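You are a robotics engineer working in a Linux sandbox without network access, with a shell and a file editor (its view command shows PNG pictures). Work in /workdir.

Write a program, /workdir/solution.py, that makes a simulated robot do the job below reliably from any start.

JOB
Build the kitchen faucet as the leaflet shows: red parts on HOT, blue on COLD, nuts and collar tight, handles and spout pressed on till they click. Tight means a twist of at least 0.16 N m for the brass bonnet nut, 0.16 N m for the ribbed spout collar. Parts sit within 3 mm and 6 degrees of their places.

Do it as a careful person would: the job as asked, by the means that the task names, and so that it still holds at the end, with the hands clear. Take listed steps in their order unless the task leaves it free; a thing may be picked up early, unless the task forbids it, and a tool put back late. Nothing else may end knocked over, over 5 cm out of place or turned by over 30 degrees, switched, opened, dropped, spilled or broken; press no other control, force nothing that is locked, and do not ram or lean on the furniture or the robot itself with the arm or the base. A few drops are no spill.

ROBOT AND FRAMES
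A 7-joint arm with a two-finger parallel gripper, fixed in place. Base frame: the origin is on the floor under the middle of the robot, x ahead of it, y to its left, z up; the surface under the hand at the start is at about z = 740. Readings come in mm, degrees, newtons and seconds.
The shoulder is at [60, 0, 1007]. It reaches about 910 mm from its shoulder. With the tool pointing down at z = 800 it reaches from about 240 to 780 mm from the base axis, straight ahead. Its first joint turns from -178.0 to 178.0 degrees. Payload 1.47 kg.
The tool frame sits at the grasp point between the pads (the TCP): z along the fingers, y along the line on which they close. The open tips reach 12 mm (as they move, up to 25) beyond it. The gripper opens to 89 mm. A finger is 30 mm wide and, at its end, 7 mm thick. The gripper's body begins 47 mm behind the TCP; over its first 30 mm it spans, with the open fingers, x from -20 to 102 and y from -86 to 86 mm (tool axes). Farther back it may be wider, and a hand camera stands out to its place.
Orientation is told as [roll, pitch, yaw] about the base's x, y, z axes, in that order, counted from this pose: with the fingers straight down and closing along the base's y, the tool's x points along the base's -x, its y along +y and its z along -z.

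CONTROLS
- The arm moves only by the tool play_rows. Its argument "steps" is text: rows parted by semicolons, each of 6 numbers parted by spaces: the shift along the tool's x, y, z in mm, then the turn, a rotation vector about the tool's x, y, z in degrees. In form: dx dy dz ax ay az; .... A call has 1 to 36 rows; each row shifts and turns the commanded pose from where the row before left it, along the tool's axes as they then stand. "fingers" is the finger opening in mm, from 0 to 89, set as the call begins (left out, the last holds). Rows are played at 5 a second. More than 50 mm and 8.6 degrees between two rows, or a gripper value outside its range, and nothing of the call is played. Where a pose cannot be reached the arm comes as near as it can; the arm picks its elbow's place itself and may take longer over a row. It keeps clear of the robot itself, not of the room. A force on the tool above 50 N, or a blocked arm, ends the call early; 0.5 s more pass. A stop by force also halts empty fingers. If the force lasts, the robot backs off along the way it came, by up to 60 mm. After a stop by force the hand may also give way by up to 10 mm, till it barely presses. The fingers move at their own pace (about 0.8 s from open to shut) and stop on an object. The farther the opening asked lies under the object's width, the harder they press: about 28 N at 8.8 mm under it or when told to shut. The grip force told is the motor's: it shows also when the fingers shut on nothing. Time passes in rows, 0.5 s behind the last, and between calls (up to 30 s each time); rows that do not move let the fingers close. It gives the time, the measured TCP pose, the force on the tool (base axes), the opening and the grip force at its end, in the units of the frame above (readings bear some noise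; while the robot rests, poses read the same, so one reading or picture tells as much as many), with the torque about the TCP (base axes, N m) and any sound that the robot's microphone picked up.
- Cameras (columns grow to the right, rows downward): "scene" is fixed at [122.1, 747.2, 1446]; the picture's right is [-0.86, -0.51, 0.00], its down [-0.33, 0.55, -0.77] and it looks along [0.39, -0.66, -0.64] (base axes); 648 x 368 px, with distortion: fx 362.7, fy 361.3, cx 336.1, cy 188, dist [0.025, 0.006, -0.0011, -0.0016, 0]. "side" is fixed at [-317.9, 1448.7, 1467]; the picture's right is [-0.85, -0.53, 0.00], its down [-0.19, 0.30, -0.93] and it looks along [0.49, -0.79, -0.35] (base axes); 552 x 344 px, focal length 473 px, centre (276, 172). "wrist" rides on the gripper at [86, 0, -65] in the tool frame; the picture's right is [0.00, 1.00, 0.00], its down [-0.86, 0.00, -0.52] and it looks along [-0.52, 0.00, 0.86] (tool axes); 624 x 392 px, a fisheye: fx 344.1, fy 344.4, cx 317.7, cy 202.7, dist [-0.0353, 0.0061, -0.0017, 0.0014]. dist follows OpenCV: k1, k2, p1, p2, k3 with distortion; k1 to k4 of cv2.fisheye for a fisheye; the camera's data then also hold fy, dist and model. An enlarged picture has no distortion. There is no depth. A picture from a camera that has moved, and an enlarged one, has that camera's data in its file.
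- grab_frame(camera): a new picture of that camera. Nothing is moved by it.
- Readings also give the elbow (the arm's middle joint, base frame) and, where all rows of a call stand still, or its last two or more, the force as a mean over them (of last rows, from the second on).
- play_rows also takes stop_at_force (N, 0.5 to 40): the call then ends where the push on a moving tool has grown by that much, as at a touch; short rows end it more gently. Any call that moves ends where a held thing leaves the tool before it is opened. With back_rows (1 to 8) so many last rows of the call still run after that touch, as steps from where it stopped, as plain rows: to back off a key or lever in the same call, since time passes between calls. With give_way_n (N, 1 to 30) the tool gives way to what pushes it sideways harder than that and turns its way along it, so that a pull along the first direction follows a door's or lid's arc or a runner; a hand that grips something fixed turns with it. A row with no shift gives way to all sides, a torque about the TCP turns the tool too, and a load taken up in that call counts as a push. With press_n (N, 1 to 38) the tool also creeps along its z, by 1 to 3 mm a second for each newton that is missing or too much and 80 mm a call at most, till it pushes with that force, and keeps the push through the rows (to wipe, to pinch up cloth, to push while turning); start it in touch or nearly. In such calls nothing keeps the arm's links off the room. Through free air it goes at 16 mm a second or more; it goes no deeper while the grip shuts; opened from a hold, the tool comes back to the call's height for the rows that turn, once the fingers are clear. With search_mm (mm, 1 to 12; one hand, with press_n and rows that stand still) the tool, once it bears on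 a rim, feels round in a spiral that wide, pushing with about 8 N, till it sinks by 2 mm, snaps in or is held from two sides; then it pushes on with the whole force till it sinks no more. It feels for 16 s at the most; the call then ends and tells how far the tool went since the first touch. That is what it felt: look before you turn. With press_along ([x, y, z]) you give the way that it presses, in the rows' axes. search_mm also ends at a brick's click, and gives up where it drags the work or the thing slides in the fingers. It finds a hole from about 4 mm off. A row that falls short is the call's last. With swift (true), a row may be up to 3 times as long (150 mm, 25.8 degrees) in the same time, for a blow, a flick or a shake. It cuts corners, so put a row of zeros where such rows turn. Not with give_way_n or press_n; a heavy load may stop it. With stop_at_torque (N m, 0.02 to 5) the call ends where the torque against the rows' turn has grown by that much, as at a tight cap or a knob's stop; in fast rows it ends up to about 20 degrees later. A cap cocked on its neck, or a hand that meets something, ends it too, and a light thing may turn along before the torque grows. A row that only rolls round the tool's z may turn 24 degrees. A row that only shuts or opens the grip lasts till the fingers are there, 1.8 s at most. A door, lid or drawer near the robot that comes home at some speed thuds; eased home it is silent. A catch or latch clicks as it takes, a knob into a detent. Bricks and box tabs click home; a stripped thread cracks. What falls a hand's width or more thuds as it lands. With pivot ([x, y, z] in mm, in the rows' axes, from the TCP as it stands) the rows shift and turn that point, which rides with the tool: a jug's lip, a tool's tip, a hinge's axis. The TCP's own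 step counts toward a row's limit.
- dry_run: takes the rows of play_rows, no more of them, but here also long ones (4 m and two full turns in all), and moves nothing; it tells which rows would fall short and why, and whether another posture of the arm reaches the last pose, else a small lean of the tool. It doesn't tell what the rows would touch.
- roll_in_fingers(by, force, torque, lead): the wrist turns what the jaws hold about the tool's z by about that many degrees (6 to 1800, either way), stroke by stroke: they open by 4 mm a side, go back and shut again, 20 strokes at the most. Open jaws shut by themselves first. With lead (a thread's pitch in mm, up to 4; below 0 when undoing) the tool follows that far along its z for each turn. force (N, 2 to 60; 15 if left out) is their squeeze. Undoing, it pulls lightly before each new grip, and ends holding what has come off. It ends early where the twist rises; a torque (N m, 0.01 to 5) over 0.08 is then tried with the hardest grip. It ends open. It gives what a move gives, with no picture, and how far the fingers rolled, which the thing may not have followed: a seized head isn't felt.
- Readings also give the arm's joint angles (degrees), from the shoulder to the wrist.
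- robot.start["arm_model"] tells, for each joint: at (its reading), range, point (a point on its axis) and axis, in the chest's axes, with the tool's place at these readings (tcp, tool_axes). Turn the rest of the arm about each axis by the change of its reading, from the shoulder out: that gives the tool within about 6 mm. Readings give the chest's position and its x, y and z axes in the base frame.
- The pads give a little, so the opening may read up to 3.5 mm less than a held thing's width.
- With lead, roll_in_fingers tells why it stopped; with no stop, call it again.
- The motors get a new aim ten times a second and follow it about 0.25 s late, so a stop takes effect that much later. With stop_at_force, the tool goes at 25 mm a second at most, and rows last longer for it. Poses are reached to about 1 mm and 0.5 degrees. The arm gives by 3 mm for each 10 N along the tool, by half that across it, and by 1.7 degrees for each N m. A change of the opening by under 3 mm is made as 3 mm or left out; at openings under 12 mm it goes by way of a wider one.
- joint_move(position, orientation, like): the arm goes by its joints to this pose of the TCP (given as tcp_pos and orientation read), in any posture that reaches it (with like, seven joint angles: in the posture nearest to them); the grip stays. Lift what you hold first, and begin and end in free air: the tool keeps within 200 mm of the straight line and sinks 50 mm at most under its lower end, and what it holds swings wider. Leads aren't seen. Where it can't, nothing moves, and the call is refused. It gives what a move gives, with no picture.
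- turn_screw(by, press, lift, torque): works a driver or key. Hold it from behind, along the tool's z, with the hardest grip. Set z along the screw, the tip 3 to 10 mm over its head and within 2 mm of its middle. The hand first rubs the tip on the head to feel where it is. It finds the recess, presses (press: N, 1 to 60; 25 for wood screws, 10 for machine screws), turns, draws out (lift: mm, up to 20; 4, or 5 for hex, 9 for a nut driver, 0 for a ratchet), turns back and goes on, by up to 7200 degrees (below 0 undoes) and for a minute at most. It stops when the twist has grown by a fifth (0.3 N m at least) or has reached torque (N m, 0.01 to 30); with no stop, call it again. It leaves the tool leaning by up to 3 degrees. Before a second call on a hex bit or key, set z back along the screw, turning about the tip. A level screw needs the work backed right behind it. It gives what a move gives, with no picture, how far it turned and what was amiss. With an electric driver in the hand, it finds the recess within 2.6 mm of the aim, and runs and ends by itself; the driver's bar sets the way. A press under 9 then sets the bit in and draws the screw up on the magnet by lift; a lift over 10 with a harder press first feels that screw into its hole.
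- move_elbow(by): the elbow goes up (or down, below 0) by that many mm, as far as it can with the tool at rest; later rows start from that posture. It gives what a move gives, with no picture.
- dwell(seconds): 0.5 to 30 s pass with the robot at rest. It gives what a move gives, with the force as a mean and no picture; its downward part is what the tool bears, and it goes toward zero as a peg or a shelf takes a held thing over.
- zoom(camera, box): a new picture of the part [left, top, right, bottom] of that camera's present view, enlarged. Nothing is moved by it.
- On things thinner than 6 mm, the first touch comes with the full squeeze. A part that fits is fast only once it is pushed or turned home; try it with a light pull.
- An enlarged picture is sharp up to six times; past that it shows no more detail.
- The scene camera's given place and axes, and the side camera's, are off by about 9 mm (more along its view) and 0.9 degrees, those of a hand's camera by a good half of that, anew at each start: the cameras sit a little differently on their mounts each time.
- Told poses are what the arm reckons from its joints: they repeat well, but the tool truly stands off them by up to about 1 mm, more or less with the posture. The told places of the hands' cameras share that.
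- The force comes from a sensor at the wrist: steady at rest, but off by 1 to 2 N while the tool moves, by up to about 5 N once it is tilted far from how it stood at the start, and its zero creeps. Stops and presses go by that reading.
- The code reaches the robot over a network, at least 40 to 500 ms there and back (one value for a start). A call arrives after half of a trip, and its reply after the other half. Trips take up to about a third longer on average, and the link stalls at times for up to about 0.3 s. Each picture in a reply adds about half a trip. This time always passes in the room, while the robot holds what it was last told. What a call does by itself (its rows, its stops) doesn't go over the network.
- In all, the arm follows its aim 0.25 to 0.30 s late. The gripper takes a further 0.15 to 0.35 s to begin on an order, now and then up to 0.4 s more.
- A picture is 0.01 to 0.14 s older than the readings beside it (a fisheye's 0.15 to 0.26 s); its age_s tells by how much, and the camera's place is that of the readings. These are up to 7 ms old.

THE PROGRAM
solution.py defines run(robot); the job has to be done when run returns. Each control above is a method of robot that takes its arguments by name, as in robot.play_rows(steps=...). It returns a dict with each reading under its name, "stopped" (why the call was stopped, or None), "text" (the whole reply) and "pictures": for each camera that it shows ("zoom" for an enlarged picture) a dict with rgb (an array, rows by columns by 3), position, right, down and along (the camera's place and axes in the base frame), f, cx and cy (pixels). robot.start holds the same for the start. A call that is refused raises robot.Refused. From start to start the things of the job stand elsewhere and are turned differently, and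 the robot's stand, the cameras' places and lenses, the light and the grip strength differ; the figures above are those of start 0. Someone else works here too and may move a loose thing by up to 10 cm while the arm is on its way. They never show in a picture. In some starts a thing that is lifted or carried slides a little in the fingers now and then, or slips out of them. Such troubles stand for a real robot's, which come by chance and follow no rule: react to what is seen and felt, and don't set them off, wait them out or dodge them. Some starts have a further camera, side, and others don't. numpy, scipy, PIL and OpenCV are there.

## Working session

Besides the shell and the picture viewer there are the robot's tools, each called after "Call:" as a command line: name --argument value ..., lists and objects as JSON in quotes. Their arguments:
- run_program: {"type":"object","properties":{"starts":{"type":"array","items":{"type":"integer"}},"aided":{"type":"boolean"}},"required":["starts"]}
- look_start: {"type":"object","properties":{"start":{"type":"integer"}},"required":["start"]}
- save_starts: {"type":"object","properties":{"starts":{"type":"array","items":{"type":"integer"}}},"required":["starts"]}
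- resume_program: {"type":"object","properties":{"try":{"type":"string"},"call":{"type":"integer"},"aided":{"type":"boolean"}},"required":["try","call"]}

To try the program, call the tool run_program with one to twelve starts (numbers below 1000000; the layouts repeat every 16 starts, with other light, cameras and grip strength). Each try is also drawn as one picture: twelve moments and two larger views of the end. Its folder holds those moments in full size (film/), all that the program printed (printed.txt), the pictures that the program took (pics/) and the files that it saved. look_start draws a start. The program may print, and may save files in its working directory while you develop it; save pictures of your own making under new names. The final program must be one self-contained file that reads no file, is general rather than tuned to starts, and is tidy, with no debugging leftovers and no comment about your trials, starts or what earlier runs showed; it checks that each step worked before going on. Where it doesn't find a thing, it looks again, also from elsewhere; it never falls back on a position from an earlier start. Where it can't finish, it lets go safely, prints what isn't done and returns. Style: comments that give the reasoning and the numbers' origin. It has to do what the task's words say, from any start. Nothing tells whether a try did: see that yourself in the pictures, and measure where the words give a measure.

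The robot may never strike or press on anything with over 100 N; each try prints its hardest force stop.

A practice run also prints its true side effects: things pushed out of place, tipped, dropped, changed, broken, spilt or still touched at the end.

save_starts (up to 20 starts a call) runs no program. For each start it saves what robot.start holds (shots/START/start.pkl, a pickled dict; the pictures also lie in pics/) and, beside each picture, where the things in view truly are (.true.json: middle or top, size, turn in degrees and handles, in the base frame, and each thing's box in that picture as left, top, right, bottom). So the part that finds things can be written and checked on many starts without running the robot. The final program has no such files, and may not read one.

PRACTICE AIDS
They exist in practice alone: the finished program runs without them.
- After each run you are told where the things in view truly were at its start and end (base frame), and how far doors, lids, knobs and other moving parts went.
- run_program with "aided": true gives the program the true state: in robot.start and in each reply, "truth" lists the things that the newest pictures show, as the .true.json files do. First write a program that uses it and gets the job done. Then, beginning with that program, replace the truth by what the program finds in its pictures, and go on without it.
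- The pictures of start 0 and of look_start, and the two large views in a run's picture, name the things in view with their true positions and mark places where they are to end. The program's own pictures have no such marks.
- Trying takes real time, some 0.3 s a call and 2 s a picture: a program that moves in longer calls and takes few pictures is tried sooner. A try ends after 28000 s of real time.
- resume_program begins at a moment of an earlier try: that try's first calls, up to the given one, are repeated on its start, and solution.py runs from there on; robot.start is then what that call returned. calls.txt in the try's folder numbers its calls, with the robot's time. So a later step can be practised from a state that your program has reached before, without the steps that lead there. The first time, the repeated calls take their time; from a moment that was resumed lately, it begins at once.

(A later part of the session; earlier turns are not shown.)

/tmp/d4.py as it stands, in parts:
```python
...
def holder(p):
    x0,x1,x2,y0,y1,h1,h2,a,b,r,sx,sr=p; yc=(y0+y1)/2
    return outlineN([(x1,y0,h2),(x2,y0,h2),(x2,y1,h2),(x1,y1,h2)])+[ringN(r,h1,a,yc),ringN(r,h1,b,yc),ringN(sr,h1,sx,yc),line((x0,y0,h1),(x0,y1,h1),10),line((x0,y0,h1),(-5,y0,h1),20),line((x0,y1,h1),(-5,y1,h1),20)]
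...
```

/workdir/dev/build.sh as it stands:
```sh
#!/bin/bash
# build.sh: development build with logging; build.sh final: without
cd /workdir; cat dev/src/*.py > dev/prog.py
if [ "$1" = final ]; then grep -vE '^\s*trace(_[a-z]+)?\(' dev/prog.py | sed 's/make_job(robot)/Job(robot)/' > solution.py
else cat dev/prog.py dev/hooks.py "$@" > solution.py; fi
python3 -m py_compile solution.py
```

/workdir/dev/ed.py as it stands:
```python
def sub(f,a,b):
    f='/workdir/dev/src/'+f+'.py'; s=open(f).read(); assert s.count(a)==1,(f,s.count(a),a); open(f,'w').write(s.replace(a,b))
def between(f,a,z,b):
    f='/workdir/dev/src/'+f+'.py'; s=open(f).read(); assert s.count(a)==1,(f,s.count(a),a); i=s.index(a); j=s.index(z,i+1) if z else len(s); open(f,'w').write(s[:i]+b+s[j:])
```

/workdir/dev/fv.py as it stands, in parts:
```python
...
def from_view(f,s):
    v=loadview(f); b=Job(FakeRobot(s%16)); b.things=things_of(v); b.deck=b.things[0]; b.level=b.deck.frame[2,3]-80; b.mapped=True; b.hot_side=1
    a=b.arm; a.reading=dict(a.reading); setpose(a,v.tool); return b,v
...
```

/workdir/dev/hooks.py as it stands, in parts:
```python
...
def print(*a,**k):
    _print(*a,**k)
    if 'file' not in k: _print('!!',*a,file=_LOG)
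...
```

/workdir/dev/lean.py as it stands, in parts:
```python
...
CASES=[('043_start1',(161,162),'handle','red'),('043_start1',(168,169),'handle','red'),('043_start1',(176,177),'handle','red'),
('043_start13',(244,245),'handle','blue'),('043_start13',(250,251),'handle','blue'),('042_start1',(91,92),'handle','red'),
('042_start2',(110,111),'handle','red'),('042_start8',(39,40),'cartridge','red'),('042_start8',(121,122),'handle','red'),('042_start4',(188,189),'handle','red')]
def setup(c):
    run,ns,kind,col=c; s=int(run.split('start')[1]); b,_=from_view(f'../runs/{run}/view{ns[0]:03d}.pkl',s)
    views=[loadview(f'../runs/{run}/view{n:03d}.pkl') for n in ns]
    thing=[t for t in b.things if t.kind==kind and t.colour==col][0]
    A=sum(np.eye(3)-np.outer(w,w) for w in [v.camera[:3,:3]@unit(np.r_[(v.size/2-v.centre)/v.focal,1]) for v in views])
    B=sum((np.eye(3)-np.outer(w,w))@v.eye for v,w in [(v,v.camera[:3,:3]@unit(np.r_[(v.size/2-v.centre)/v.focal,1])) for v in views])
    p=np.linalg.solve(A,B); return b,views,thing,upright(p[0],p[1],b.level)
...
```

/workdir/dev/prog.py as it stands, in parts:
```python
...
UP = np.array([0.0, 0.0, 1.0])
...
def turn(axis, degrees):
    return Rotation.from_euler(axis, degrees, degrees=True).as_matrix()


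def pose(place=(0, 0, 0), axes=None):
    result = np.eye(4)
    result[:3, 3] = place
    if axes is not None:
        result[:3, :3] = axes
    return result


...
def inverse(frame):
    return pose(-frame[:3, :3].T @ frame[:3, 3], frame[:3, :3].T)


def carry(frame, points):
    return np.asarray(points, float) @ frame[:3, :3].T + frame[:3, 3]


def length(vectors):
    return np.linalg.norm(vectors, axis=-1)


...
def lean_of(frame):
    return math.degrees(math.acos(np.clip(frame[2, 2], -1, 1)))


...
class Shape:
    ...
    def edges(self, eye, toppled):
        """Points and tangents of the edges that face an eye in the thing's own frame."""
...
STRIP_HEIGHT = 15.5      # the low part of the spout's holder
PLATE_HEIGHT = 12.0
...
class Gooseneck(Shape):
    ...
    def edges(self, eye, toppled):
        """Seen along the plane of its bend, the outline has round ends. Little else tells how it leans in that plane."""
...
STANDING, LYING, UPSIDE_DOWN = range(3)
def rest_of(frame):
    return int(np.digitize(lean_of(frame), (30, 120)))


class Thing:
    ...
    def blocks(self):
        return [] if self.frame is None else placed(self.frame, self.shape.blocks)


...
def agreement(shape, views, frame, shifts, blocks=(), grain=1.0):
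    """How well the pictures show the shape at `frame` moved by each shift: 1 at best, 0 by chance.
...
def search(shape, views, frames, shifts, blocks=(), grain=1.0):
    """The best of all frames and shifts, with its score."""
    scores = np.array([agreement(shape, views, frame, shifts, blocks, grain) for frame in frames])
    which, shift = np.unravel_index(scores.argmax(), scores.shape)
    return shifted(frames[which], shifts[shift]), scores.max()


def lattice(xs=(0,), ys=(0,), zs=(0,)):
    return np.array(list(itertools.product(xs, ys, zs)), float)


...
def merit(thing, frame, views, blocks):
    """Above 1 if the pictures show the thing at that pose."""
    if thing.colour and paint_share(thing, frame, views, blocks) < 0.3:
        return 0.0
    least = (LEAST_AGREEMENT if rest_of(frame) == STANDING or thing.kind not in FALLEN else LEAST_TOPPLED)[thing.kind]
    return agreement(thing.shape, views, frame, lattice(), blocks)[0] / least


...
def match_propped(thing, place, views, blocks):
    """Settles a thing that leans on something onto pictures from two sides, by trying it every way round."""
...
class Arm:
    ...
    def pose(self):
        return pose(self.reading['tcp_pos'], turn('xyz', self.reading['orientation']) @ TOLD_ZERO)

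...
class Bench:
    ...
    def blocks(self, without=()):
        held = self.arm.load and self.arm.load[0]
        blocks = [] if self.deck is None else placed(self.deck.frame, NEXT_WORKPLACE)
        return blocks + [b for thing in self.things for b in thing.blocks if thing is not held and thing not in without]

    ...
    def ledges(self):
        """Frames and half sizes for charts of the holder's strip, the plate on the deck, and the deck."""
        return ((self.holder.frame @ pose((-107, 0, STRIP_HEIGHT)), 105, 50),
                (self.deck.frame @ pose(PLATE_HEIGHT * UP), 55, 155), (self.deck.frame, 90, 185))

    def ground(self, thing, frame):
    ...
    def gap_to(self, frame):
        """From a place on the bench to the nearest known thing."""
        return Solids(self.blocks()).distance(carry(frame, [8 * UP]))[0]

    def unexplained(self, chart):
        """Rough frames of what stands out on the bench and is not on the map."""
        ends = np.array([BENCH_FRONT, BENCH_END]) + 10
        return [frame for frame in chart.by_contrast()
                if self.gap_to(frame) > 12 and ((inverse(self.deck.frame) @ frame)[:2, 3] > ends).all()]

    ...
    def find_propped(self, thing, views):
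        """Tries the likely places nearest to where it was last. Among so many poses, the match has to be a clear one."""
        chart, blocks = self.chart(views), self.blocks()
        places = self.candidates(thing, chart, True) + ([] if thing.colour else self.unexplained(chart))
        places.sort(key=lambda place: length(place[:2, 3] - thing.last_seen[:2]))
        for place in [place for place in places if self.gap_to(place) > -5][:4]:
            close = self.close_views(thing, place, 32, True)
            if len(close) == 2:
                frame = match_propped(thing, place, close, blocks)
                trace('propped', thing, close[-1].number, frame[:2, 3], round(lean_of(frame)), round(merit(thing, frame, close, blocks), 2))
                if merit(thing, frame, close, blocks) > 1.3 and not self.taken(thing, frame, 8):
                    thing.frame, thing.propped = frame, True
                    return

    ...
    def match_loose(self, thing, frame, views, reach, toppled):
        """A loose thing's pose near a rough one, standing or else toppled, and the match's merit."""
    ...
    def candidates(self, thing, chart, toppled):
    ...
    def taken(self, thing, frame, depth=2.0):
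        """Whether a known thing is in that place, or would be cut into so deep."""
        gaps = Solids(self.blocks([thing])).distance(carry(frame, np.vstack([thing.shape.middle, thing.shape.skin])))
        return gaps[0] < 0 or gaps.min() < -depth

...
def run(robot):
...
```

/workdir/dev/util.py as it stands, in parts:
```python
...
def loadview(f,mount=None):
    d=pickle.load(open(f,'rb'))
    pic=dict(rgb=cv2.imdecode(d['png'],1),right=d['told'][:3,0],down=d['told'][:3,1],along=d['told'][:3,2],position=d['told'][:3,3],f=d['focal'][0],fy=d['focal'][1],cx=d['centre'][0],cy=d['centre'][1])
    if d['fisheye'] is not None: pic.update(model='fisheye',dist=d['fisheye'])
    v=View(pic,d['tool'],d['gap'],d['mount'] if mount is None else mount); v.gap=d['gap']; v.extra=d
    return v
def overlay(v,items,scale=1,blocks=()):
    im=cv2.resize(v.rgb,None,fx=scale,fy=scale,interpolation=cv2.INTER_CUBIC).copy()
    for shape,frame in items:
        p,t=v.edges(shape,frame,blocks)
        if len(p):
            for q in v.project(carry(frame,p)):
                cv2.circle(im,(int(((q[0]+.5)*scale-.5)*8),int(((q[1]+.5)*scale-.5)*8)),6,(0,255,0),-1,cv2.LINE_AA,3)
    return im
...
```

View /tmp/a.png

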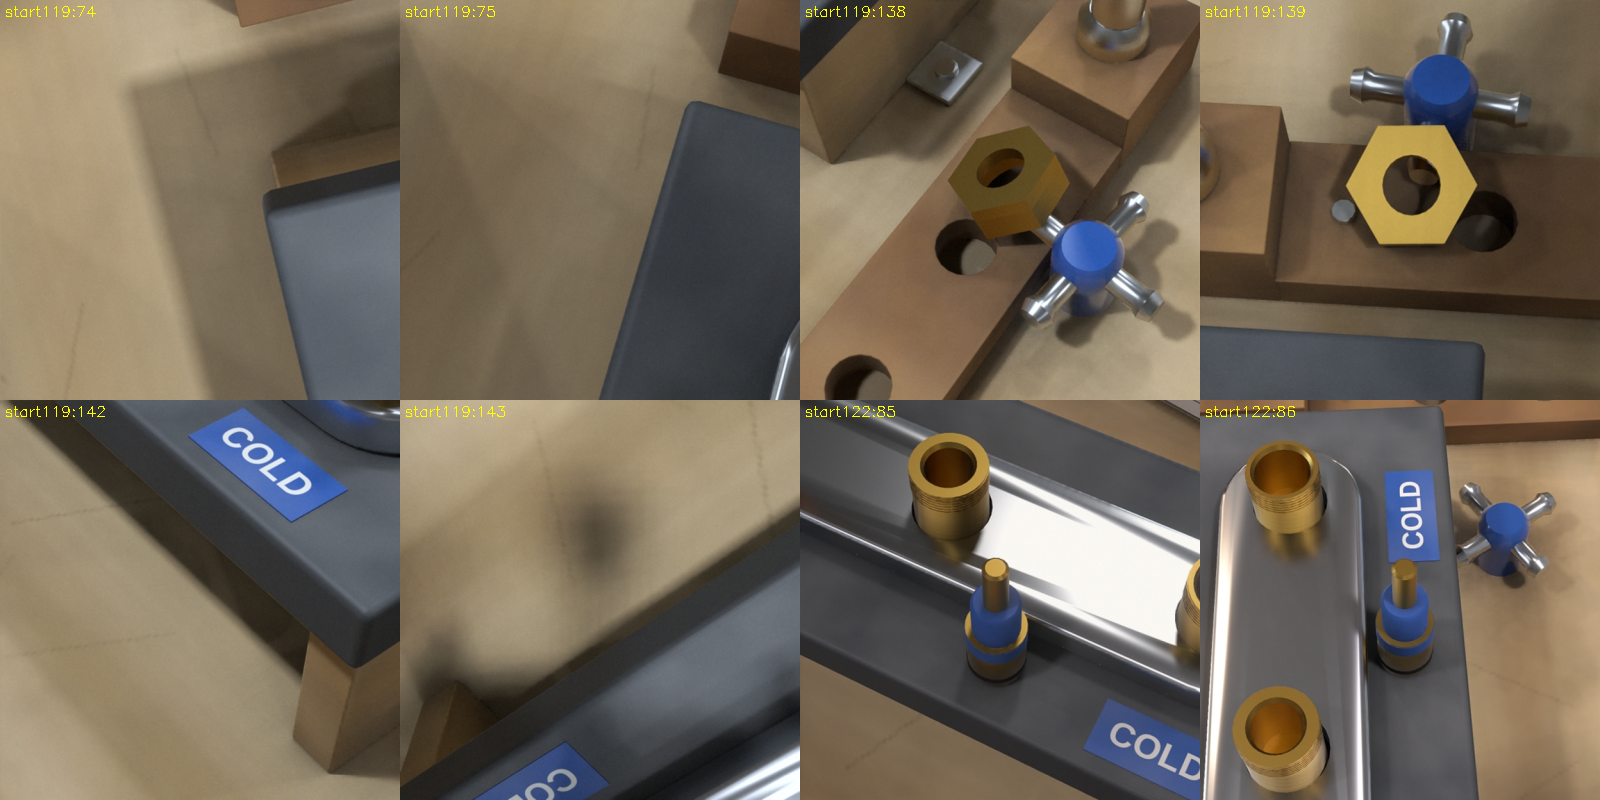

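```bash
cd /workdir && cat dev/src/40_vision.py; cat dev/util.py; cat dev/lean.py
```

```text
# ---------------------------------------------------------------- pictures

class View:
    """A wrist picture with its camera, and the tool's pose and opening at that time."""

    def __init__(self, picture, tool, gap, mount, lens_shift=0.0):
        self.rgb = np.ascontiguousarray(picture['rgb'], np.uint8)
        self.size = np.array(self.rgb.shape[1::-1])
        left, _, right = np.linalg.svd(np.c_[picture['right'], picture['down'], picture['along']])
        # The camera's told place has an error of its own, so it is reckoned from the tool's.
        self.told = pose(carry(tool, CAMERA_PLACE), left @ right)
        self.focal = np.array([picture['f'], picture.get('fy', picture['f'])])
        self.fisheye = picture['dist'] if picture.get('model') == 'fisheye' else None
        self.centre = np.array([picture['cx'], picture['cy']]) + (0 if self.fisheye is None else lens_shift)
        self.tool, self.gap, self.fingers = tool, gap, placed(tool, finger_blocks(gap))
        self.smooth = cv2.GaussianBlur(self.rgb.astype(np.float32), (0, 0), 0.8)
        self.fields = {}
        self.set_mount(mount)

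    def set_mount(self, mount):
        """mount: how the camera truly stands off its told pose (shift, rotation vector)."""
        self.camera = self.told @ nudge(mount)
        self.eye = self.camera[:3, 3]

    def project(self, points):
        local = (points - self.eye) @ self.camera[:3, :3]
        if self.fisheye is None:
            return local[..., :2] / np.maximum(local[..., 2:], 1) * self.focal + self.centre
        off = np.hypot(local[..., 0], local[..., 1]) + 1e-9
        angle = np.arctan2(off, local[..., 2])
        bent = angle * np.polyval(np.r_[self.fisheye[::-1], 1], angle ** 2)
        return local[..., :2] * (bent / off)[..., None] * self.focal + self.centre

    def inside(self, pixels):
        return ((pixels > 3) & (pixels < self.size - 4)).all(-1)

    def scale_at(self, point):
        """Pixels per mm."""
        return self.focal[0] / length(point - self.eye)

    def sample(self, image, pixels):
        pixels = pixels.astype(np.float32)
        return cv2.remap(image, pixels[..., 0], pixels[..., 1], cv2.INTER_LINEAR, borderMode=cv2.BORDER_REPLICATE)

    def sees(self, points, blocks=()):
        seen = self.inside(self.project(points))
        if seen.any():
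            seen[seen] = ~Solids(self.fingers + list(blocks)).hide(points[seen], self.eye)
        return seen

    def edges(self, shape, frame, blocks=()):
        """The shape's edges that this picture shows, in the shape's own frame."""
        points, tangents = shape.edges(carry(inverse(frame), self.eye), rest_of(frame) != STANDING)
        seen = self.sees(carry(frame, points), blocks)
        return points[seen], tangents[seen]

    def normals(self, points, tangents):
        pixels = self.project(points)
        along = unit(self.project(points + 0.5 * tangents) - pixels)
        return pixels, np.stack([-along[..., 1], along[..., 0]], -1)

    def field(self, shrink):
        if shrink not in self.fields:
            self.fields[shrink] = edge_field(cv2.resize(self.rgb, None, fx=1 / shrink, fy=1 / shrink,
                                                        interpolation=cv2.INTER_AREA))
        return self.fields[shrink]

    def nearest_edges(self, points, tangents, reach):
        """For each model point the best edge within `reach` pixels: place, normal and weight."""
        pixels, normals = self.normals(points, tangents)
        steps = spread(reach + 1, 0.5)
        profile = self.sample(self.smooth, pixels[:, None] + steps[:, None] * normals[:, None])
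        slope = length(profile[:, 2:] - profile[:, :-2])
        before, here, after, steps = slope[:, :-2], slope[:, 1:-1], slope[:, 2:], steps[2:-2]
        merit = ((here >= before) & (here > after)) * np.sqrt(here) * np.exp(-(steps / reach) ** 2)
        best = np.arange(len(points)), merit.argmax(1)
        before, here, after = before[best], here[best], after[best]
        offset = steps[best[1]] + np.clip(0.25 * (before - after) / np.minimum(before - 2 * here + after, -1e-6), -0.3, 0.3)
        return pixels + offset[:, None] * normals, normals, (merit[best] > 0) * here / (here + 10)


def edge_field(image):
    """Edge direction at each pixel as (cos 2a, sin 2a), fading to 0 where there is no edge.

    Chrome is lighter or darker than the bench as the light falls, so the sign of an
    edge is ignored. A step of about 3 grey levels a pixel counts half.
    """
    image = cv2.GaussianBlur(image.astype(np.float32), (0, 0), 0.7)
    dx, dy = cv2.Sobel(image, -1, 1, 0, scale=1 / 8), cv2.Sobel(image, -1, 0, 1, scale=1 / 8)
    xx, yy, xy = (dx * dx).sum(2), (dy * dy).sum(2), (dx * dy).sum(2)
    # Dividing by the energy round about keeps the flanks of a strong edge from counting as edge.
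    total = np.maximum(xx + yy, cv2.GaussianBlur(xx + yy, (0, 0), 1.5)) + 3 * 3.0 ** 2
    return np.dstack([(xx - yy) / total, 2 * xy / total])


def doubled(normals):
    return np.stack([normals[..., 0] ** 2 - normals[..., 1] ** 2, 2 * normals[..., 0] * normals[..., 1]], -1)


def agreement(shape, views, frame, shifts, blocks=(), grain=1.0):
    """How well the pictures show the shape at `frame` moved by each shift: 1 at best, 0 by chance.

    grain (mm) is the error that may be left. A shape that is mostly hidden scores low.
    """
    total, count = np.zeros(len(shifts)), 0
    for view in views:
        points, tangents = view.edges(shape, frame, blocks)
        if not len(points):
            continue
        points = carry(frame, points)
        wanted = doubled(view.normals(points, tangents @ frame[:3, :3].T)[1])
        shrink = max(1, round(grain * view.scale_at(points.mean(0)) / 1.2))
        pixels = view.project(points + shifts[:, None])
        found = view.sample(view.field(shrink), (pixels + 0.5) / shrink - 0.5)
        total += ((found * wanted).sum(2) * view.inside(pixels)).sum(1)
        count += len(points)
    return total / max(count, shape.expected * len(shape.points))


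def search(shape, views, frames, shifts, blocks=(), grain=1.0):
    """The best of all frames and shifts, with its score."""
    scores = np.array([agreement(shape, views, frame, shifts, blocks, grain) for frame in frames])
    which, shift = np.unravel_index(scores.argmax(), scores.shape)
    return shifted(frames[which], shifts[shift]), scores.max()


def lattice(xs=(0,), ys=(0,), zs=(0,)):
    return np.array(list(itertools.product(xs, ys, zs)), float)


def turned(frame, angles):
    return [frame @ upright(0, 0, 0, angle) for angle in angles]


def fit(shape, views, frame, leeway, blocks=(), reaches=(2.0, 1.0, 0.6), pivot=None, mount=None):
    """Moves the shape onto the nearest edges. Returns its pose and the camera's mount.

    leeway: how far it may well move along and about the axes of `pivot` (its own frame if
    left out); 0 holds it. reaches: how far an edge is looked for in each round, in mm.
    If a mount is given, it is fitted too.
    """
    pivot = frame if pivot is None else pivot
    start = inverse(pivot) @ frame
    first = np.r_[np.zeros(6), np.zeros(6) if mount is None else mount]
    leeway = np.r_[leeway, np.zeros(6) if mount is None else MOUNT_LEEWAY]
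    free = leeway > 0

    def unpack(values):
        state = first.copy()
        state[free] = values
        if mount is not None:
            for view in views:
                view.set_mount(state[6:])
        return pivot @ nudge(state[:6]) @ start, state[6:]

    def misses(values, matches):
        now = unpack(values)[0]
        return np.concatenate([values / leeway[free]] + [
            2 * weight * ((view.project(carry(now, points)) - pixels) * normals).sum(1)
            for view, points, pixels, normals, weight in matches])

    values = first[free]
    for reach in reaches:
        now, matches = unpack(values)[0], []
        for view in views:
            points, tangents = view.edges(shape, now, blocks)
            if len(points):
                pixels = max(1.5, reach * view.scale_at(carry(now, points.mean(0))))
                matches.append((view, points) + view.nearest_edges(carry(now, points), tangents @ now[:3, :3].T, pixels))
        values = least_squares(misses, values, args=(matches,), loss='cauchy', f_scale=1.5, max_nfev=25).x
    return unpack(values)


MOUNT_LEEWAY = (5, 5, 8, 0.6, 0.6, 0.6)     # what the task tells of the hand camera's error


def tints(rgb):
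    """How red and how blue each pixel is: about 1 on the painted parts, 0 or less on wood, brass and grey."""
    red, green, blue = np.moveaxis(np.log(rgb.astype(np.float32) + 6), -1, 0)
    return {'red': np.minimum(red - 2 * green + blue, 1.5 * (red - green)),
            'blue': np.minimum(blue - red, 2.5 * (blue - green))}


class Plan:
    """A level grid over the bench, onto which pictures are redrawn as if from straight above."""

    def __init__(self, frame, xs, ys):
        self.step = xs[1] - xs[0]
        self.frame = frame
        self.points = carry(frame, np.stack(np.meshgrid(xs, ys, [0.0]), -1)[:, :, 0]).astype(np.float32)

    def draw(self, view, height):
        return view.sample(view.rgb, view.project(self.points + height * UP))

    def seen(self, view, height, blocks=()):
        coarse = self.points[::6, ::6] + height * UP
        seen = view.sees(coarse.reshape(-1, 3), blocks).reshape(coarse.shape[:2]).astype(np.float32)
        return cv2.resize(seen, self.points.shape[1::-1])


def peaks(score, spacing, floor, most):
    """Rows and columns of the highest local maxima, `spacing` cells apart or more."""
    size = 2 * int(spacing) + 1
    rows, columns = np.nonzero((score == cv2.dilate(score, np.ones((size, size), np.uint8))) & (score > floor))
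    order = np.argsort(-score[rows, columns])[:most]
    return list(zip(rows[order], columns[order]))


def spot_deck(view):
    """The deck's rough pose from its red and blue labels, and the side (+1, -1 in y) that is HOT."""
    below = upright(view.eye[0], view.eye[1], NOMINAL_BENCH + DECK_HEIGHT)
    plan = Plan(below, spread(520, 2), spread(520, 2))
    tint, seen = tints(plan.draw(view, 0)), plan.seen(view, 0)
    spots = {}
    for colour, image in tint.items():
        image = np.clip(image, 0, 0.6) * seen
        patch = cv2.GaussianBlur(image, (0, 0), 4) - cv2.GaussianBlur(image, (0, 0), 14)
        spots[colour] = [plan.points[spot].astype(float) for spot in peaks(patch, 10, 0.08, 12)]
    found = [(0.0, None, 0)]
    for red, blue in itertools.product(spots['red'], spots['blue']):
        if abs(length(red - blue) - 2 * VALVE_SPACING) < 20:
            for side in (1, -1):
                frame = upright(*(red + blue) / 2, bearing(side * (red - blue)) - 90) @ pose((-LABEL_X, 0, 0))
                frame, score = search(SHAPES['deck'], [view], turned(frame, spread(3, 1.5)),
                                      lattice(spread(8, 1.5), spread(8, 1.5), spread(16, 4)), grain=2)
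                found.append((score, frame, side))
    return max(found, key=lambda item: item[0])
import sys,pickle,json,glob,os,numpy as np,cv2,time
sys.path.insert(0,'/workdir/dev')
from prog import *
from mont import mont
np.set_printoptions(precision=2,suppress=True,linewidth=200)
def loadview(f,mount=None):
    d=pickle.load(open(f,'rb'))
    pic=dict(rgb=cv2.imdecode(d['png'],1),right=d['told'][:3,0],down=d['told'][:3,1],along=d['told'][:3,2],position=d['told'][:3,3],f=d['focal'][0],fy=d['focal'][1],cx=d['centre'][0],cy=d['centre'][1])
    if d['fisheye'] is not None: pic.update(model='fisheye',dist=d['fisheye'])
    v=View(pic,d['tool'],d['gap'],d['mount'] if mount is None else mount); v.gap=d['gap']; v.extra=d
    return v
def overlay(v,items,scale=1,blocks=()):
    im=cv2.resize(v.rgb,None,fx=scale,fy=scale,interpolation=cv2.INTER_CUBIC).copy()
    for shape,frame in items:
        p,t=v.edges(shape,frame,blocks)
        if len(p):
            for q in v.project(carry(frame,p)):
                cv2.circle(im,(int(((q[0]+.5)*scale-.5)*8),int(((q[1]+.5)*scale-.5)*8)),6,(0,255,0),-1,cv2.LINE_AA,3)
    return im
def truth(start):
    out={}
    for f in glob.glob(f'/workdir/shots/{start%16}/pics/*.true.json'):
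        d=json.load(open(f))
        for t in (d if isinstance(d,list) else d['things']): out.setdefault(t['name'],t)
    return out
TRUTH={int(k):v for k,v in json.load(open('/workdir/dev/truth.json')).items()}
def survey(s):
    d=f'/workdir/runs/0{10+s//8}_start{s}'
    st=pickle.load(open(d+'/state.pkl','rb'))
    return Thing('deck',st['deck']),[loadview(d+f'/view{n:03d}.pkl') for n in st['views']],[loadview(d+f'/view{n:03d}.pkl',st['mount']) for n in range(st['views'][0]-8,st['views'][0])]
def true_of(s,kind,colour=None):
    return [t for t in TRUTH[s%16] if kind in t[0] and not (kind=='spout' and 'collar' in t[0]) and (colour is None or colour in t[0])]
def miss(s,kind,frame,colour=None):
    c=carry(frame,SHAPES[kind].middle)
    return min([np.hypot(c[0]-t[1],c[1]-t[2]) for t in true_of(s,kind,colour)] or [999])
def ortho(views,frame,xs,ys,h,blocks=(),tick=20):
    p=Plan(frame,xs,ys); tot=0;w=1e-3
    for v in views:
        ww=p.seen(v,h,blocks)[...,None]*(unit(v.eye-p.points)[...,2:]**4); tot=tot+ww*p.draw(v,h); w=w+ww
    im=np.clip(tot/w,0,255).astype('uint8').copy()
    for a in range(int(np.ceil(xs[0]/tick)*tick),int(xs[-1]),tick):
        c=int(round((a-xs[0])/p.step)); im[::6,c]=(0,255,255); cv2.putText(im,str(a),(c+2,10),0,.35,(255,255,255))
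    for a in range(int(np.ceil(ys[0]/tick)*tick),int(ys[-1]),tick):
        c=int(round((a-ys[0])/p.step)); im[c,::6]=(0,255,255); cv2.putText(im,str(a),(2,c-2),0,.35,(255,255,255))
    return im
def param_fit(make,p0,views,frame,blocks=(),reaches=(3,2,1.2,.8),prior=5.):
    """make(p)->list of curves; fits p."""
    p=np.array(p0,float); p0=p.copy()
    def pts(p,eye):
        P,T,R=(np.concatenate(c) for c in zip(*make(p)))
        a=unit(np.cross(T,P-eye))*R[:,None]; b=R>0
        return np.vstack([P+a,(P-a)[b]]),np.vstack([T,T[b]])
    frames=frame if isinstance(frame,list) else [frame]*len(views)
    bl=blocks if (len(blocks) and isinstance(blocks[0],list)) else [blocks]*len(views)
    for r in reaches:
        M=[]
        for v,f,b in zip(views,frames,bl):
            e=carry(inverse(f),v.eye); P,T=pts(p,e); ok=v.sees(carry(f,P),b)
            if ok.sum()>3: M.append((v,f,e,ok)+v.nearest_edges(carry(f,P[ok]),T[ok]@f[:3,:3].T,max(1.5,r*v.scale_at(carry(f,P.mean(0))))))
        fun=lambda q:np.concatenate([(q-p0)/prior]+[2*w*((v.project(carry(f,pts(q,e)[0][ok]))-px)*n).sum(1) for v,f,e,ok,px,n,w in M])
        p=least_squares(fun,p,loss='cauchy',f_scale=1.5).x
    return p
def ringN(radius,z,x=0.,y=0.,n=32):
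    a=(np.arange(n)+.5)*2*np.pi/n; c,s,o=np.cos(a),np.sin(a),np.zeros(n)
    return np.c_[x+radius*c,y+radius*s,o+z],np.c_[-s,c,o],o
def outlineN(c,n=10):
    c=np.array(c,float); return [line(a,b,n) for a,b in zip(c,np.roll(c,-1,0))]
class FakeRobot:
    def __init__(s,n): s.start=pickle.load(open(f'/workdir/shots/{n}/start.pkl','rb'))
KITL=[('plate',None),('cartridge','red'),('cartridge','blue'),('nut',None),('nut',None),('collar',None),('bell',None),('bell',None),('handle','red'),('handle','blue')]
def bench(s,cls=None):
    b=(cls or Hand)(FakeRobot(s)); m=pickle.load(open(f'/workdir/dev/map{s}.pkl','rb'))
    b.things=[Thing(k,f,c) for k,c,f in m]; b.deck=b.things[0]; b.level=b.deck.frame[2,3]-80; b.mapped=True; b.hot_side=1
    for t in b.things:
        if t.frame is None:
            u=true_of(s,t.kind,t.colour)[0]; t.frame=upright(u[1]+1,u[2]+1,b.level)
    return b
import prog; prog.trace=lambda *a:None
for _n in ('trace','trace_push','trace_hold','trace_posture'): setattr(prog,_n,lambda *a:None)
prog.trace_found=lambda v,f:setattr(v,'found',f)
def loadck(path):
    class U(pickle.Unpickler):
        def persistent_load(s,p): return SHAPES[p[1]] if p[0]=='shape' else getattr(prog,p[1])
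    return U(open(path,'rb')).load()[0]
def things_of(v): 
    out=[]
    for k,c,f,m in v.extra['things']:
        t=Thing(k,f,c); t.mounted=m; out.append(t)
    return out
from util import *
from fv import from_view
import multiprocessing as mp
CASES=[('043_start1',(161,162),'handle','red'),('043_start1',(168,169),'handle','red'),('043_start1',(176,177),'handle','red'),
('043_start13',(244,245),'handle','blue'),('043_start13',(250,251),'handle','blue'),('042_start1',(91,92),'handle','red'),
('042_start2',(110,111),'handle','red'),('042_start8',(39,40),'cartridge','red'),('042_start8',(121,122),'handle','red'),('042_start4',(188,189),'handle','red')]
def setup(c):
    run,ns,kind,col=c; s=int(run.split('start')[1]); b,_=from_view(f'../runs/{run}/view{ns[0]:03d}.pkl',s)
    views=[loadview(f'../runs/{run}/view{n:03d}.pkl') for n in ns]
    thing=[t for t in b.things if t.kind==kind and t.colour==col][0]
    A=sum(np.eye(3)-np.outer(w,w) for w in [v.camera[:3,:3]@unit(np.r_[(v.size/2-v.centre)/v.focal,1]) for v in views])
    B=sum((np.eye(3)-np.outer(w,w))@v.eye for v,w in [(v,v.camera[:3,:3]@unit(np.r_[(v.size/2-v.centre)/v.focal,1])) for v in views])
    p=np.linalg.solve(A,B); return b,views,thing,upright(p[0],p[1],b.level)
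def paint_middle(thing, place, views):
    points = carry(place, lattice(spread(24, 2), spread(24, 2), np.arange(8, 48, 2)))
    blobs = [view.sample(cv2.GaussianBlur(np.float32(tints(view.rgb)[thing.colour] > 0.2), (0, 0), 7 * view.scale_at(place[:3,3])), view.project(points)[None])[0] for view in views]
    return points[np.argmax(np.prod(blobs, 0))]
def leaning(thing,place,views,blocks):
    shape=thing.shape; middle=paint_middle(thing,place,views); grain=2 if shape.period else 1; step=6*grain
    frames=[pose(middle,turn('ZYZ',(yaw,lean,spin)))@pose(-shape.middle) for lean in range(6,180,step)
            for yaw in np.arange(0,360,step/math.sin(math.radians(lean))) for spin in range(0,int(shape.period) or 1,13)]
    shifts=grain*lattice(spread(3,1),spread(3,1),np.arange(-4,3))
    res=sorted((search(shape,views,[f],shifts,blocks,grain) for f in frames),key=lambda r:-r[1])
    out=[]
    for f,sc in res[:12]:
        f=fit(shape,views,f,(3,3,3,8,8,8 if shape.period else 0),blocks,(1.5*grain,grain,1,.6),f@pose(shape.middle))[0]
        out.append((agreement(shape,views,f,lattice(),blocks,.5)[0],f,sc))
    return middle,sorted(out,key=lambda o:-o[0]),len(frames)
def work(c):
    b,views,thing,place=setup(c); blocks=b.blocks([thing]); t=time.time()
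    f0,m0=b.match_loose(thing,place,views,16,True); t1=time.time()
    mid,out,n=leaning(thing,place,views,blocks); f=out[0][1]
    print(c,'std',round(m0,2),round(lean_of(f0)),round(agreement(thing.shape,views,f0,lattice(),blocks,.5)[0],2),'%ds'%(t1-t),'| free',round(merit(thing,f,views,blocks),2),[(float(round(o[0],2)),round(lean_of(o[1]))) for o in out[:5]],'mid',carry(f,thing.shape.middle)-mid,'low',round(carry(f,thing.shape.skin)[:,2].min()-b.level,1),n,'%ds'%(time.time()-t1),flush=True)
    return [cv2.resize(overlay(v,[(thing.shape,f)]),(380,380),interpolation=cv2.INTER_AREA) for v in views]
if __name__=='__main__':
    cv2.setNumThreads(1)
    ims=sum(mp.Pool(os.cpu_count()).map(work,CASES),[])
    while len(ims)%5: ims.append(ims[0]*0)
    cv2.imwrite('/tmp/a.png',np.vstack([np.hstack(ims[i:i+5]) for i in range(0,len(ims),5)])[...,::-1])
```

```bash
cd /workdir/dev && grep -n "expected" src/*.py | head; cat > x.py <<'EOF'
from lean import *
import re
def share(thing,f,views,blocks):
    return [round(len(v.edges(thing.shape,f,blocks)[0])/max(1,len(thing.shape.edges(carry(inverse(f),v.eye),rest_of(f)!=STANDING)[0])),2) for v in views],[len(v.edges(thing.shape,f,blocks)[0]) for v in views],len(thing.shape.points)
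for ns in ((74,75),(142,143),(138,139)):
    b,views,thing,place=setup(('047_start119',ns,'nut',None))
    thing=[t for t in b.things if t.kind=='nut' and t.frame is None][0]; blocks=b.blocks()
    f,m=b.match_loose(thing,place,views,16,True); print(ns,'loose',f[:3,3],round(lean_of(f)),round(m,2),share(thing,f,views,blocks))
    if ns[0]>100:
        f=match_propped(thing,place,views,blocks); print(ns,'propped',f[:3,3],round(lean_of(f)),round(merit(thing,f,views,blocks),2),share(thing,f,views,blocks))
EOF
time python3 x.py; grep -h "^checked" ../runs/04[0-7]_start*/log.txt | awk '$NF>1' | wc -l
```

```text
src/30_shapes.py:31:    expected = 0.5      # share of its points that a picture should show
src/30_shapes.py:149:    expected = 0.9      # else a pose that hides the stem behind the bend would fit nearly as well
src/40_vision.py:118:    return total / max(count, shape.expected * len(shape.points))
src/50_motion.py:317:            whole = self.expected_view()
src/50_motion.py:325:    def expected_view(self):
src/80_hand.py:149:            grip, expected = choose(), thing.frame
src/80_hand.py:162:            elif np.all(np.array(apart(expected, thing.frame)) < (2, 5)):
src/80_hand.py:177:            expected, leeway = thing.frame, max(3, (grip.opening - grip.width) / 4)
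src/80_hand.py:179:                    or np.any(np.array(apart(thing.frame, expected)) > (leeway, 8)):
src/80_hand.py:182:            tool = shifted(tool, (thing.frame - expected)[:3, 3])
(74, 75) loose [ 595.8  -119.52  757.6 ] 90 1.42 ([1.0, 1.0], [112, 129], 78)
(142, 143) loose [462.4  -78.63 740.6 ] 0 0.24 ([1.0, 1.0], [78, 78], 78)
(142, 143) propped [483.37 -52.43 748.84] 61 1.63 ([0.9, 0.41], [117, 50], 78)
(138, 139) loose [ 488.51 -224.22  740.6 ] 0 0.49 ([0.86, 0.88], [67, 69], 78)
(138, 139) propped [ 488.08 -220.38  762.87] 25 1.94 ([1.0, 1.0], [78, 78], 78)
120
real	1m46.175s
user	1m45.112s
sys	0m1.287s
```

```bash
cd /workdir/dev && cat > x.py <<'EOF'
from lean import *
b,views,thing,place=setup(('047_start119',(74,75),'nut',None))
thing=[t for t in b.things if t.kind=='nut' and t.frame is None][0]; blocks=b.blocks()
f,m=b.match_loose(thing,place,views,16,True); print(f, carry(inverse(b.deck.frame),f[:3,3]), [agreement(thing.shape,[v],f,lattice(),blocks) for v in views])
ims=[cv2.resize(overlay(v,[(thing.shape,f)],1,blocks),(600,600)) for v in views]
print([v.rgb.shape for v in views])
cv2.imwrite('/tmp/a.png',np.hstack(ims)[...,::-1])
EOF
python3 x.py; sed -n 20,135p src/30_shapes.py
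```

```text
[[   0.      0.01    1.    595.8 ]
 [   0.5     0.87   -0.01 -119.52]
 [  -0.87    0.5     0.    757.6 ]
 [   0.      0.      0.      1.  ]] [  66.1  -129.53  -63.  ] [array([0.49]), array([0.51])]
[(624, 624, 3), (624, 624, 3)]

def outline(corners, spacing):
    corners = np.array(corners, float)
    return [line(a, b, max(2, int(length(b - a) / spacing))) for a, b in zip(corners, np.roll(corners, -1, 0))]


def oblong(x, y, z, half_x, half_y, spacing):
    return outline([(x + i * half_x, y + j * half_y, z) for i, j in ((1, 1), (-1, 1), (-1, -1), (1, -1))], spacing)


class Shape:
    expected = 0.5      # share of its points that a picture should show

    def __init__(self, curves, blocks, period=0.0, paint=None, underside=()):
        """period: the turn about z after which it looks the same; 0 for a round thing.

        paint: patches of points on its red or blue part.
        underside: more curves, which count only when it has toppled; the first is the rim of its wide bore.
        """
        self.paint = paint
        self.mouth = Shape(underside[:1], blocks) if underside else None
        self.points, self.tangents, self.radii = self.top_curves = [np.concatenate(c) for c in zip(*curves)]
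        self.all_curves = [np.concatenate(c) for c in zip(*curves, *underside)]
        self.blocks, self.period = blocks, period
        self.solids = Solids(blocks)
        self.skin = skin(blocks, 9.0 if np.ptp(self.points, axis=0).max() < 300 else 40.0)
        self.middle = (self.skin.min(0) + self.skin.max(0)) / 2
        self.height = self.skin[:, 2].max()

    def edges(self, eye, toppled):
        """Points and tangents of the edges that face an eye in the thing's own frame."""
        points, tangents, radii = self.all_curves if toppled else self.top_curves
        bar = radii > 0
        aside = unit(np.cross(tangents, points - eye)) * radii[:, None]
        points = np.vstack([points + aside, (points - aside)[bar]])
        tangents = np.vstack([tangents, tangents[bar]])
        seen = ~self.solids.hide(points, eye) & (length(np.cross(tangents, unit(points - eye))) > 0.25)
        return points[seen], tangents[seen]


DECK_HEIGHT = 80.0       # its top over the bench
STRIP_HEIGHT = 15.5      # the low part of the spout's holder
PLATE_HEIGHT = 12.0
VALVE_SPACING = 101.6    # middle pipe to valve pipes
VALVE_TOP, MIDDLE_TOP = 33.4, 35.5
LABEL_X = -48.0
HANDLE_HUB = 23 * UP     # where its arms meet
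SPOUT_BEND, SPOUT_STEM = 55.0, 151.5    # radius of the gooseneck, and the height where it begins

# The deck is screwed to the bench. In its frame, as measured in pictures: the bench's front
# edge and its near end, and the next workplace (a flat cover, small parts, then tall things).
BENCH_FRONT, BENCH_END = -229.0, -369.0
NEXT_WORKPLACE = [block((-95, 420, -71), (100, 33, 9)), block((110, 520, -57), (340, 80, 23)),
                  block((110, 880, 60), (340, 300, 140))]


def deck_shape():
    """Origin on the top, at the middle pipe. The labels lie toward -x."""
    curves = [ring(13.67, MIDDLE_TOP), ring(9.6, MIDDLE_TOP)]
    blocks = [block((0, 0, -10), (64, 158, 10)), drum(13.6, 0, MIDDLE_TOP), block((0, 0, -76), (12, 182, 4))]
    for y in (VALVE_SPACING, -VALVE_SPACING):
        curves += [ring(13.67, VALVE_TOP, y=y), ring(11.7, VALVE_TOP, y=y)] + oblong(LABEL_X, y, 0, 10, 22, 3)
        blocks += [drum(13.6, 0, VALVE_TOP, y=y), block((0, np.sign(y) * 147, -50), (61, 11, 30))]
    return Shape(curves, blocks, 360)


def holder_shape():
    """Origin under the spout's hole; the strip with the two empty holes runs toward -x."""
    z = STRIP_HEIGHT
    curves = oblong(0, 0, 33.5, 30, 25, 4) + [ring(10.5, z, x=-95), ring(10.5, z, x=-155), ring(3.6, z, x=-49.7)]
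    curves += [line((-35, y, z), (-185, y, z), 25) for y in (-25, 25)] + [line((-185, -25, z), (-185, 25, z), 10)]
    return Shape(curves, [block((0, 0, 17), (30, 25, 17)), block((-107, 0, 8), (78, 25, 8))], 360)


def leaflet_shape():
    """An A3 board that leans back toward +x on a flat foot. Origin: middle of its front edge."""
    back, top = 142.0, 265.0
    lean = turn('y', math.degrees(math.atan2(back, top)))
    face = block(np.array([back / 2, 0, top / 2]) + 5 * lean[:, 0], (5, 210, 150), axes=lean)
    foot = block((97, 0, 0), (97, 210, 4))
    return Shape(outline([(0, -210, 4), (0, 210, 4), (back, 210, top), (back, -210, top)], 8), [face, foot], 360)


def plate_shape():
    curves = [ring(14.5, PLATE_HEIGHT, x=x) for x in (-VALVE_SPACING, 0, VALVE_SPACING)]
    curves += [line((-100, y, 11), (100, y, 11), 20) for y in (-27.3, 27.3)]
    curves += [ring(27.3, 11, 100, 0, -90, 180), ring(27.3, 11, -100, 0, 90, 180)]
    return Shape(curves, [block((0, 0, 5.5), (128, 28, 5.5), 28)], 180)


def cartridge_shape():
    rings = ((10.15, 4), (10.1, 6.5), (10.2, 19), (10, 26.1), (8, 26.1), (7.1, 42), (4, 42), (4, 60.8), (3, 61.9))
    bars = ((2, 26, 10.1), (27, 41, 8), (44, 60, 4))
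    curves = [ring(*sizes) for sizes in rings] + [line(low * UP, high * UP, 8, radius) for low, high, radius in bars]
    return Shape(curves, [drum(10.1, 0, 26), drum(8, 26, 42), drum(4, 42, 61.5)],
                 paint=(ring(10.3, 22.5)[0], ring(8.1, 35)[0], ring(6, 42.1)[0]))


def nut_shape():
    corners = np.array([turn('z', 60 * k) @ (19.65, 0, 0) for k in range(6)])
    slabs = [block((0, 0, 7.5), (9.8, 17, 7.5), axes=turn('z', 60 * k)) for k in range(3)]
    return Shape([ring(8.7, 15)] + outline(corners + 15 * UP, 2.4), slabs, 60,
                 underside=[ring(13.7, 0)] + outline(corners, 2.4) + [line(c, c + 15 * UP, 6) for c in corners])


def collar_shape():
    return Shape([ring(19, 30), ring(10.5, 30)], [drum(19, 0, 30)],
                 underside=[ring(15, 0), ring(19, 0), line(2 * UP, 28 * UP, 10, 19)])


def bell_shape():
    return Shape([ring(8.7, 36), ring(16, 36), ring(22.5, 31)], [drum(25.2, 0, 24), drum(22.5, 24, 31), drum(16, 31, 36)],
                 underside=[ring(21.5, 0), ring(25.3, 0), line(UP, 23 * UP, 8, 25.5)])


def handle_shape():
```

View /tmp/a.png

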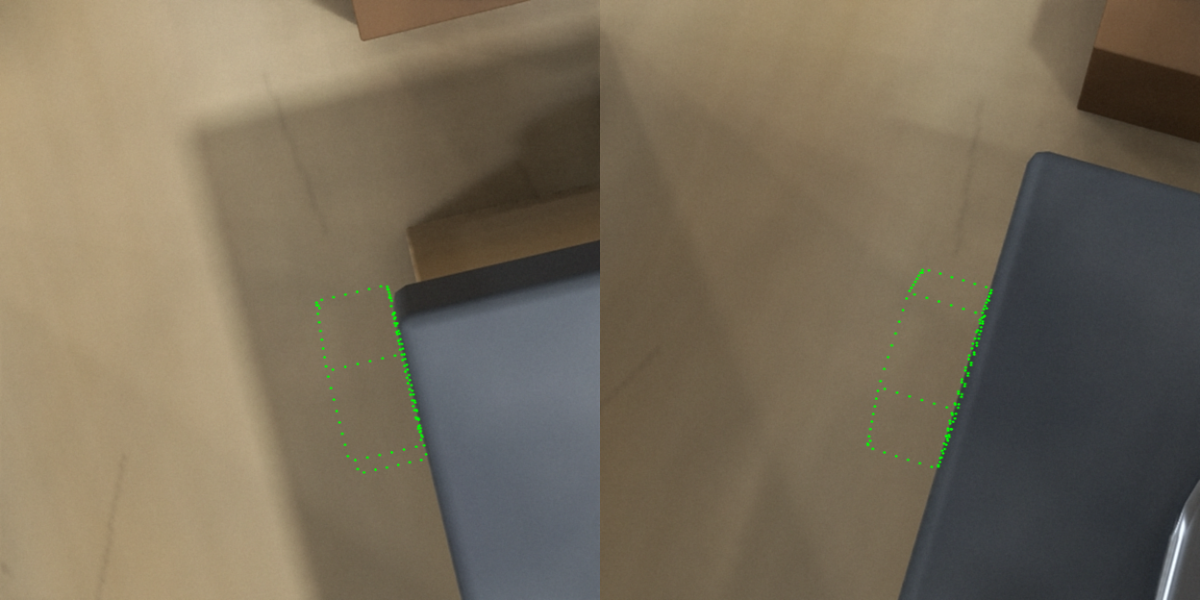

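```bash
cd /workdir/dev && cp -r src /tmp/src_047 && cat > /tmp/e.py <<'EOF'
import sys; sys.path.insert(0,'/workdir/dev')
from ed import *
sub('60_bench','''        """Frames and half sizes for charts of the holder's strip, the plate on the deck, and the deck."""
        return ((self.holder.frame @ pose((-107, 0, STRIP_HEIGHT)), 105, 50),
                (self.deck.frame @ pose(PLATE_HEIGHT * UP), 55, 155), (self.deck.frame, 90, 185))
''','''        """Frames and half sizes for charts of the holder's strip, the deck, and the plate on the deck.

        The deck comes before the plate: a match that is too low cuts into the plate and is thrown out.
        """
        return ((self.holder.frame @ pose((-107, 0, STRIP_HEIGHT)), 105, 50),
                (self.deck.frame, 90, 185), (self.deck.frame @ pose(PLATE_HEIGHT * UP), 55, 155))
''')
sub('60_bench','''        places = self.candidates(thing, chart, True) + ([] if thing.colour else self.unexplained(chart))
''','''        places = self.candidates(thing, chart, True)
        if not thing.colour:
            places += self.unexplained(chart)
            places += [place for ledge in self.ledges() for place in self.candidates(thing, self.chart(views, ledge), True)]
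''')
sub('60_bench','''                if merit(thing, frame, close, blocks) > 1.3 and not self.taken(thing, frame, 8):
''','''                sunk = carry(frame, thing.shape.skin)[:, 2].min() < self.level - 5
                if merit(thing, frame, close, blocks) > 1.3 and not sunk and not self.taken(thing, frame, 8):
''')
EOF
python3 /tmp/e.py && ./build.sh && cat > x.py <<'EOF'
from lean import *
import re
def case(run,kind,true):
    log=open(f'../runs/{run}/log.txt').read()
    m=re.search(r'INJECT %s .* view (\d+)'%kind,log); n0=int(m.group(1))
    n1=int(re.search(r'propped %s (\d+)'%kind,log[m.end():]).group(1))-2
    b,_=from_view(f'../runs/{run}/view{n1:03d}.pkl',int(run.split('start')[1]))
    b.holder=[t for t in b.things if t.kind=='holder'][0]
    views=[v for v in (loadview(f'../runs/{run}/view{n:03d}.pkl') for n in range(n0+2,n1)) if v.fisheye is not None][-22:]
    thing=[t for t in b.things if t.kind==kind and t.frame is None][0]
    chart=b.chart(views); places=b.candidates(thing,chart,True)+b.unexplained(chart)+[p for l in b.ledges() for p in b.candidates(thing,b.chart(views,l),True)]
    places.sort(key=lambda p:length(p[:2,3]-np.array(true[:2])))
    print(run,len(views),[(np.round(p[:3,3]-true).tolist(),round(float(b.gap_to(p)))) for p in places[:5]],flush=True)
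for c in (('047_start119','nut',(488,-217,770)),('047_start117','nut',(348,341,834)),('047_start121','nut',(502,207,757)),('047_start120','bell',(562,144,780))): case(*c)
EOF
time python3 x.py; grep -h "propped" ../runs/04[3-7]_start*/log.txt | head -40
```

```text
047_start119 22 [([-1.0, 2.0, -14.0], 8), ([-7.0, -35.0, -14.0], -4), ([-6.0, 39.0, -29.0], 12), ([53.0, -5.0, -14.0], -10), ([50.0, 19.0, -14.0], -8)]
047_start117 22 [([-1.0, 0.0, -13.0], 8), ([-4.0, -2.0, -1.0], 20), ([53.0, 10.0, -1.0], -9), ([58.0, 7.0, -13.0], -8), ([-50.0, 36.0, -13.0], 8)]
propped nut 148 [426.59 261.39] 53 1.14
propped nut 150 [372.29 451.92] 54 0.73
propped nut 141 [589.33 -96.96] 63 0.96
propped nut 143 [481.98 -53.28] 64 1.73
propped nut 221 [486.01 -67.94] 64 1.65
propped nut 297 [483.89 -48.38] 59 1.77
propped nut 377 [483.53 -51.56] 62 0.91
propped nut 379 [589.21 -96.91] 63 0.97
propped nut 381 [533.7  172.53] 112 0.72
propped nut 383 [864.44 242.23] 85 2.01
propped nut 445 [556.96  74.55] 130 1.8
propped nut 530 [571.66 118.18] 115 1.05
propped nut 532 [535.95 169.49] 111 1.15
propped nut 534 [477.57 -12.77] 64 1.96
propped bell 142 [562.27 144.19] 176 1.08
propped bell 144 [488.78 263.82] 48 1.78Traceback (most recent call last):
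  File "/workdir/dev/x.py", line 14, in <module>
    for c in (('047_start119','nut',(488,-217,770)),('047_start117','nut',(348,341,834)),('047_start121','nut',(502,207,757)),('047_start120','bell',(562,144,780))): case(*c)
                                                                                                                                                                      ~~~~^^^^
  File "/workdir/dev/x.py", line 6, in case
    n1=int(re.search(r'propped %s (\d+)'%kind,log[m.end():]).group(1))-2
           ^^^^^^^^^^^^^^^^^^^^^^^^^^^^^^^^^^^^^^^^^^^^^^^^^^^^^^^
AttributeError: 'NoneType' object has no attribute 'group'

real	0m31.202s
user	0m25.804s
sys	0m1.184s
```

```bash
cd /workdir/dev && nproc && cat > x.py <<'EOF'
from lean import *
C=[('047_start119',(n-1,n),'nut',None) for n in (139,143,221,297,383,445,534)]+[('047_start120',(n-1,n),'bell',None) for n in (142,144)]+CASES[:1]+CASES[3:4]+CASES[5:9]
def work(c):
    b,views,thing,place=setup(c)
    lost=[t for t in b.things if t.kind==c[2] and t.colour==c[3] and t.frame is None]; thing=lost[0] if lost else thing
    blocks=b.blocks([thing]); f=match_propped(thing,place,views,blocks)
    ring=np.array([turn('z',a)@(7,0,0) for a in range(0,360,5)])
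    a0=agreement(thing.shape,views,f,lattice(),blocks)[0]; a1=agreement(thing.shape,views,f,ring,blocks).max()
    print(c,f[:3,3].round(),round(lean_of(f)),'merit %.2f agree %.2f shifted %.2f ratio %.2f low %.1f'%(merit(thing,f,views,blocks),a0,a1,a1/a0,carry(f,thing.shape.skin)[:,2].min()-b.level),flush=True)
    return [cv2.resize(overlay(v,[(thing.shape,f)],1,blocks),(260,260),interpolation=cv2.INTER_AREA) for v in views]
if __name__=='__main__':
    cv2.setNumThreads(1)
    ims=sum(mp.Pool(os.cpu_count()).map(work,C,1),[])
    while len(ims)%6: ims.append(ims[0]*0)
    cv2.imwrite('/tmp/a.png',np.vstack([np.hstack(ims[i:i+6]) for i in range(0,len(ims),6)])[...,::-1])
EOF
time OMP_NUM_THREADS=1 OPENBLAS_NUM_THREADS=1 python3 x.py
```

```text
2
('047_start119', (138, 139), 'nut', None) [ 488. -220.  763.] 25 merit 1.94 agree 0.89 shifted 0.22 ratio 0.25 low 15.1
('047_start119', (142, 143), 'nut', None) [483. -52. 749.] 61 merit 1.63 agree 0.57 shifted 0.57 ratio 1.01 low -8.9
('047_start119', (220, 221), 'nut', None) [483. -54. 749.] 65 merit 1.70 agree 0.60 shifted 0.60 ratio 1.01 low -8.4
('047_start119', (296, 297), 'nut', None) [484. -48. 749.] 63 merit 1.77 agree 0.62 shifted 0.62 ratio 1.01 low -8.1
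('047_start119', (382, 383), 'nut', None) [833. 244. 777.] 85 merit 1.93 agree 0.67 shifted 0.66 ratio 0.98 low 17.5
('047_start119', (444, 445), 'nut', None) [555.  75. 756.] 130 merit 1.80 agree 0.63 shifted 0.63 ratio 1.00 low -9.0
('047_start120', (141, 142), 'bell', None) [562. 143. 788.] 176 merit 1.08 agree 0.38 shifted 0.21 ratio 0.54 low 10.2
('047_start120', (143, 144), 'bell', None) [431. 278. 758.] 54 merit 1.00 agree 0.35 shifted 0.37 ratio 1.06 low -2.9
('047_start119', (533, 534), 'nut', None) [477. -14. 759.] 64 merit 2.00 agree 0.70 shifted 0.72 ratio 1.03 low 1.0
('043_start1', (161, 162), 'handle', 'red') [ 431. -167.  774.] 149 merit 2.11 agree 0.47 shifted 0.09 ratio 0.20 low -0.2
('043_start13', (244, 245), 'handle', 'blue') [ 558. -117.  774.] 147 merit 1.85 agree 0.41 shifted 0.12 ratio 0.29 low -1.5
('042_start1', (91, 92), 'handle', 'red') [589. -90. 771.] 180 merit 2.20 agree 0.48 shifted 0.11 ratio 0.23 low -1.6
('042_start2', (110, 111), 'handle', 'red') [294. 295. 773.] 157 merit 2.26 agree 0.50 shifted 0.08 ratio 0.15 low -0.8
('042_start8', (39, 40), 'cartridge', 'red') [527. 232. 745.] 75 merit 0.84 agree 0.20 shifted 0.05 ratio 0.24 low -6.7
('042_start8', (121, 122), 'handle', 'red') [411. 274. 748.] 60 merit 1.42 agree 0.31 shifted 0.08 ratio 0.26 low -4.8
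real	6m55.862s
user	12m25.562s
sys	0m0.585s
```

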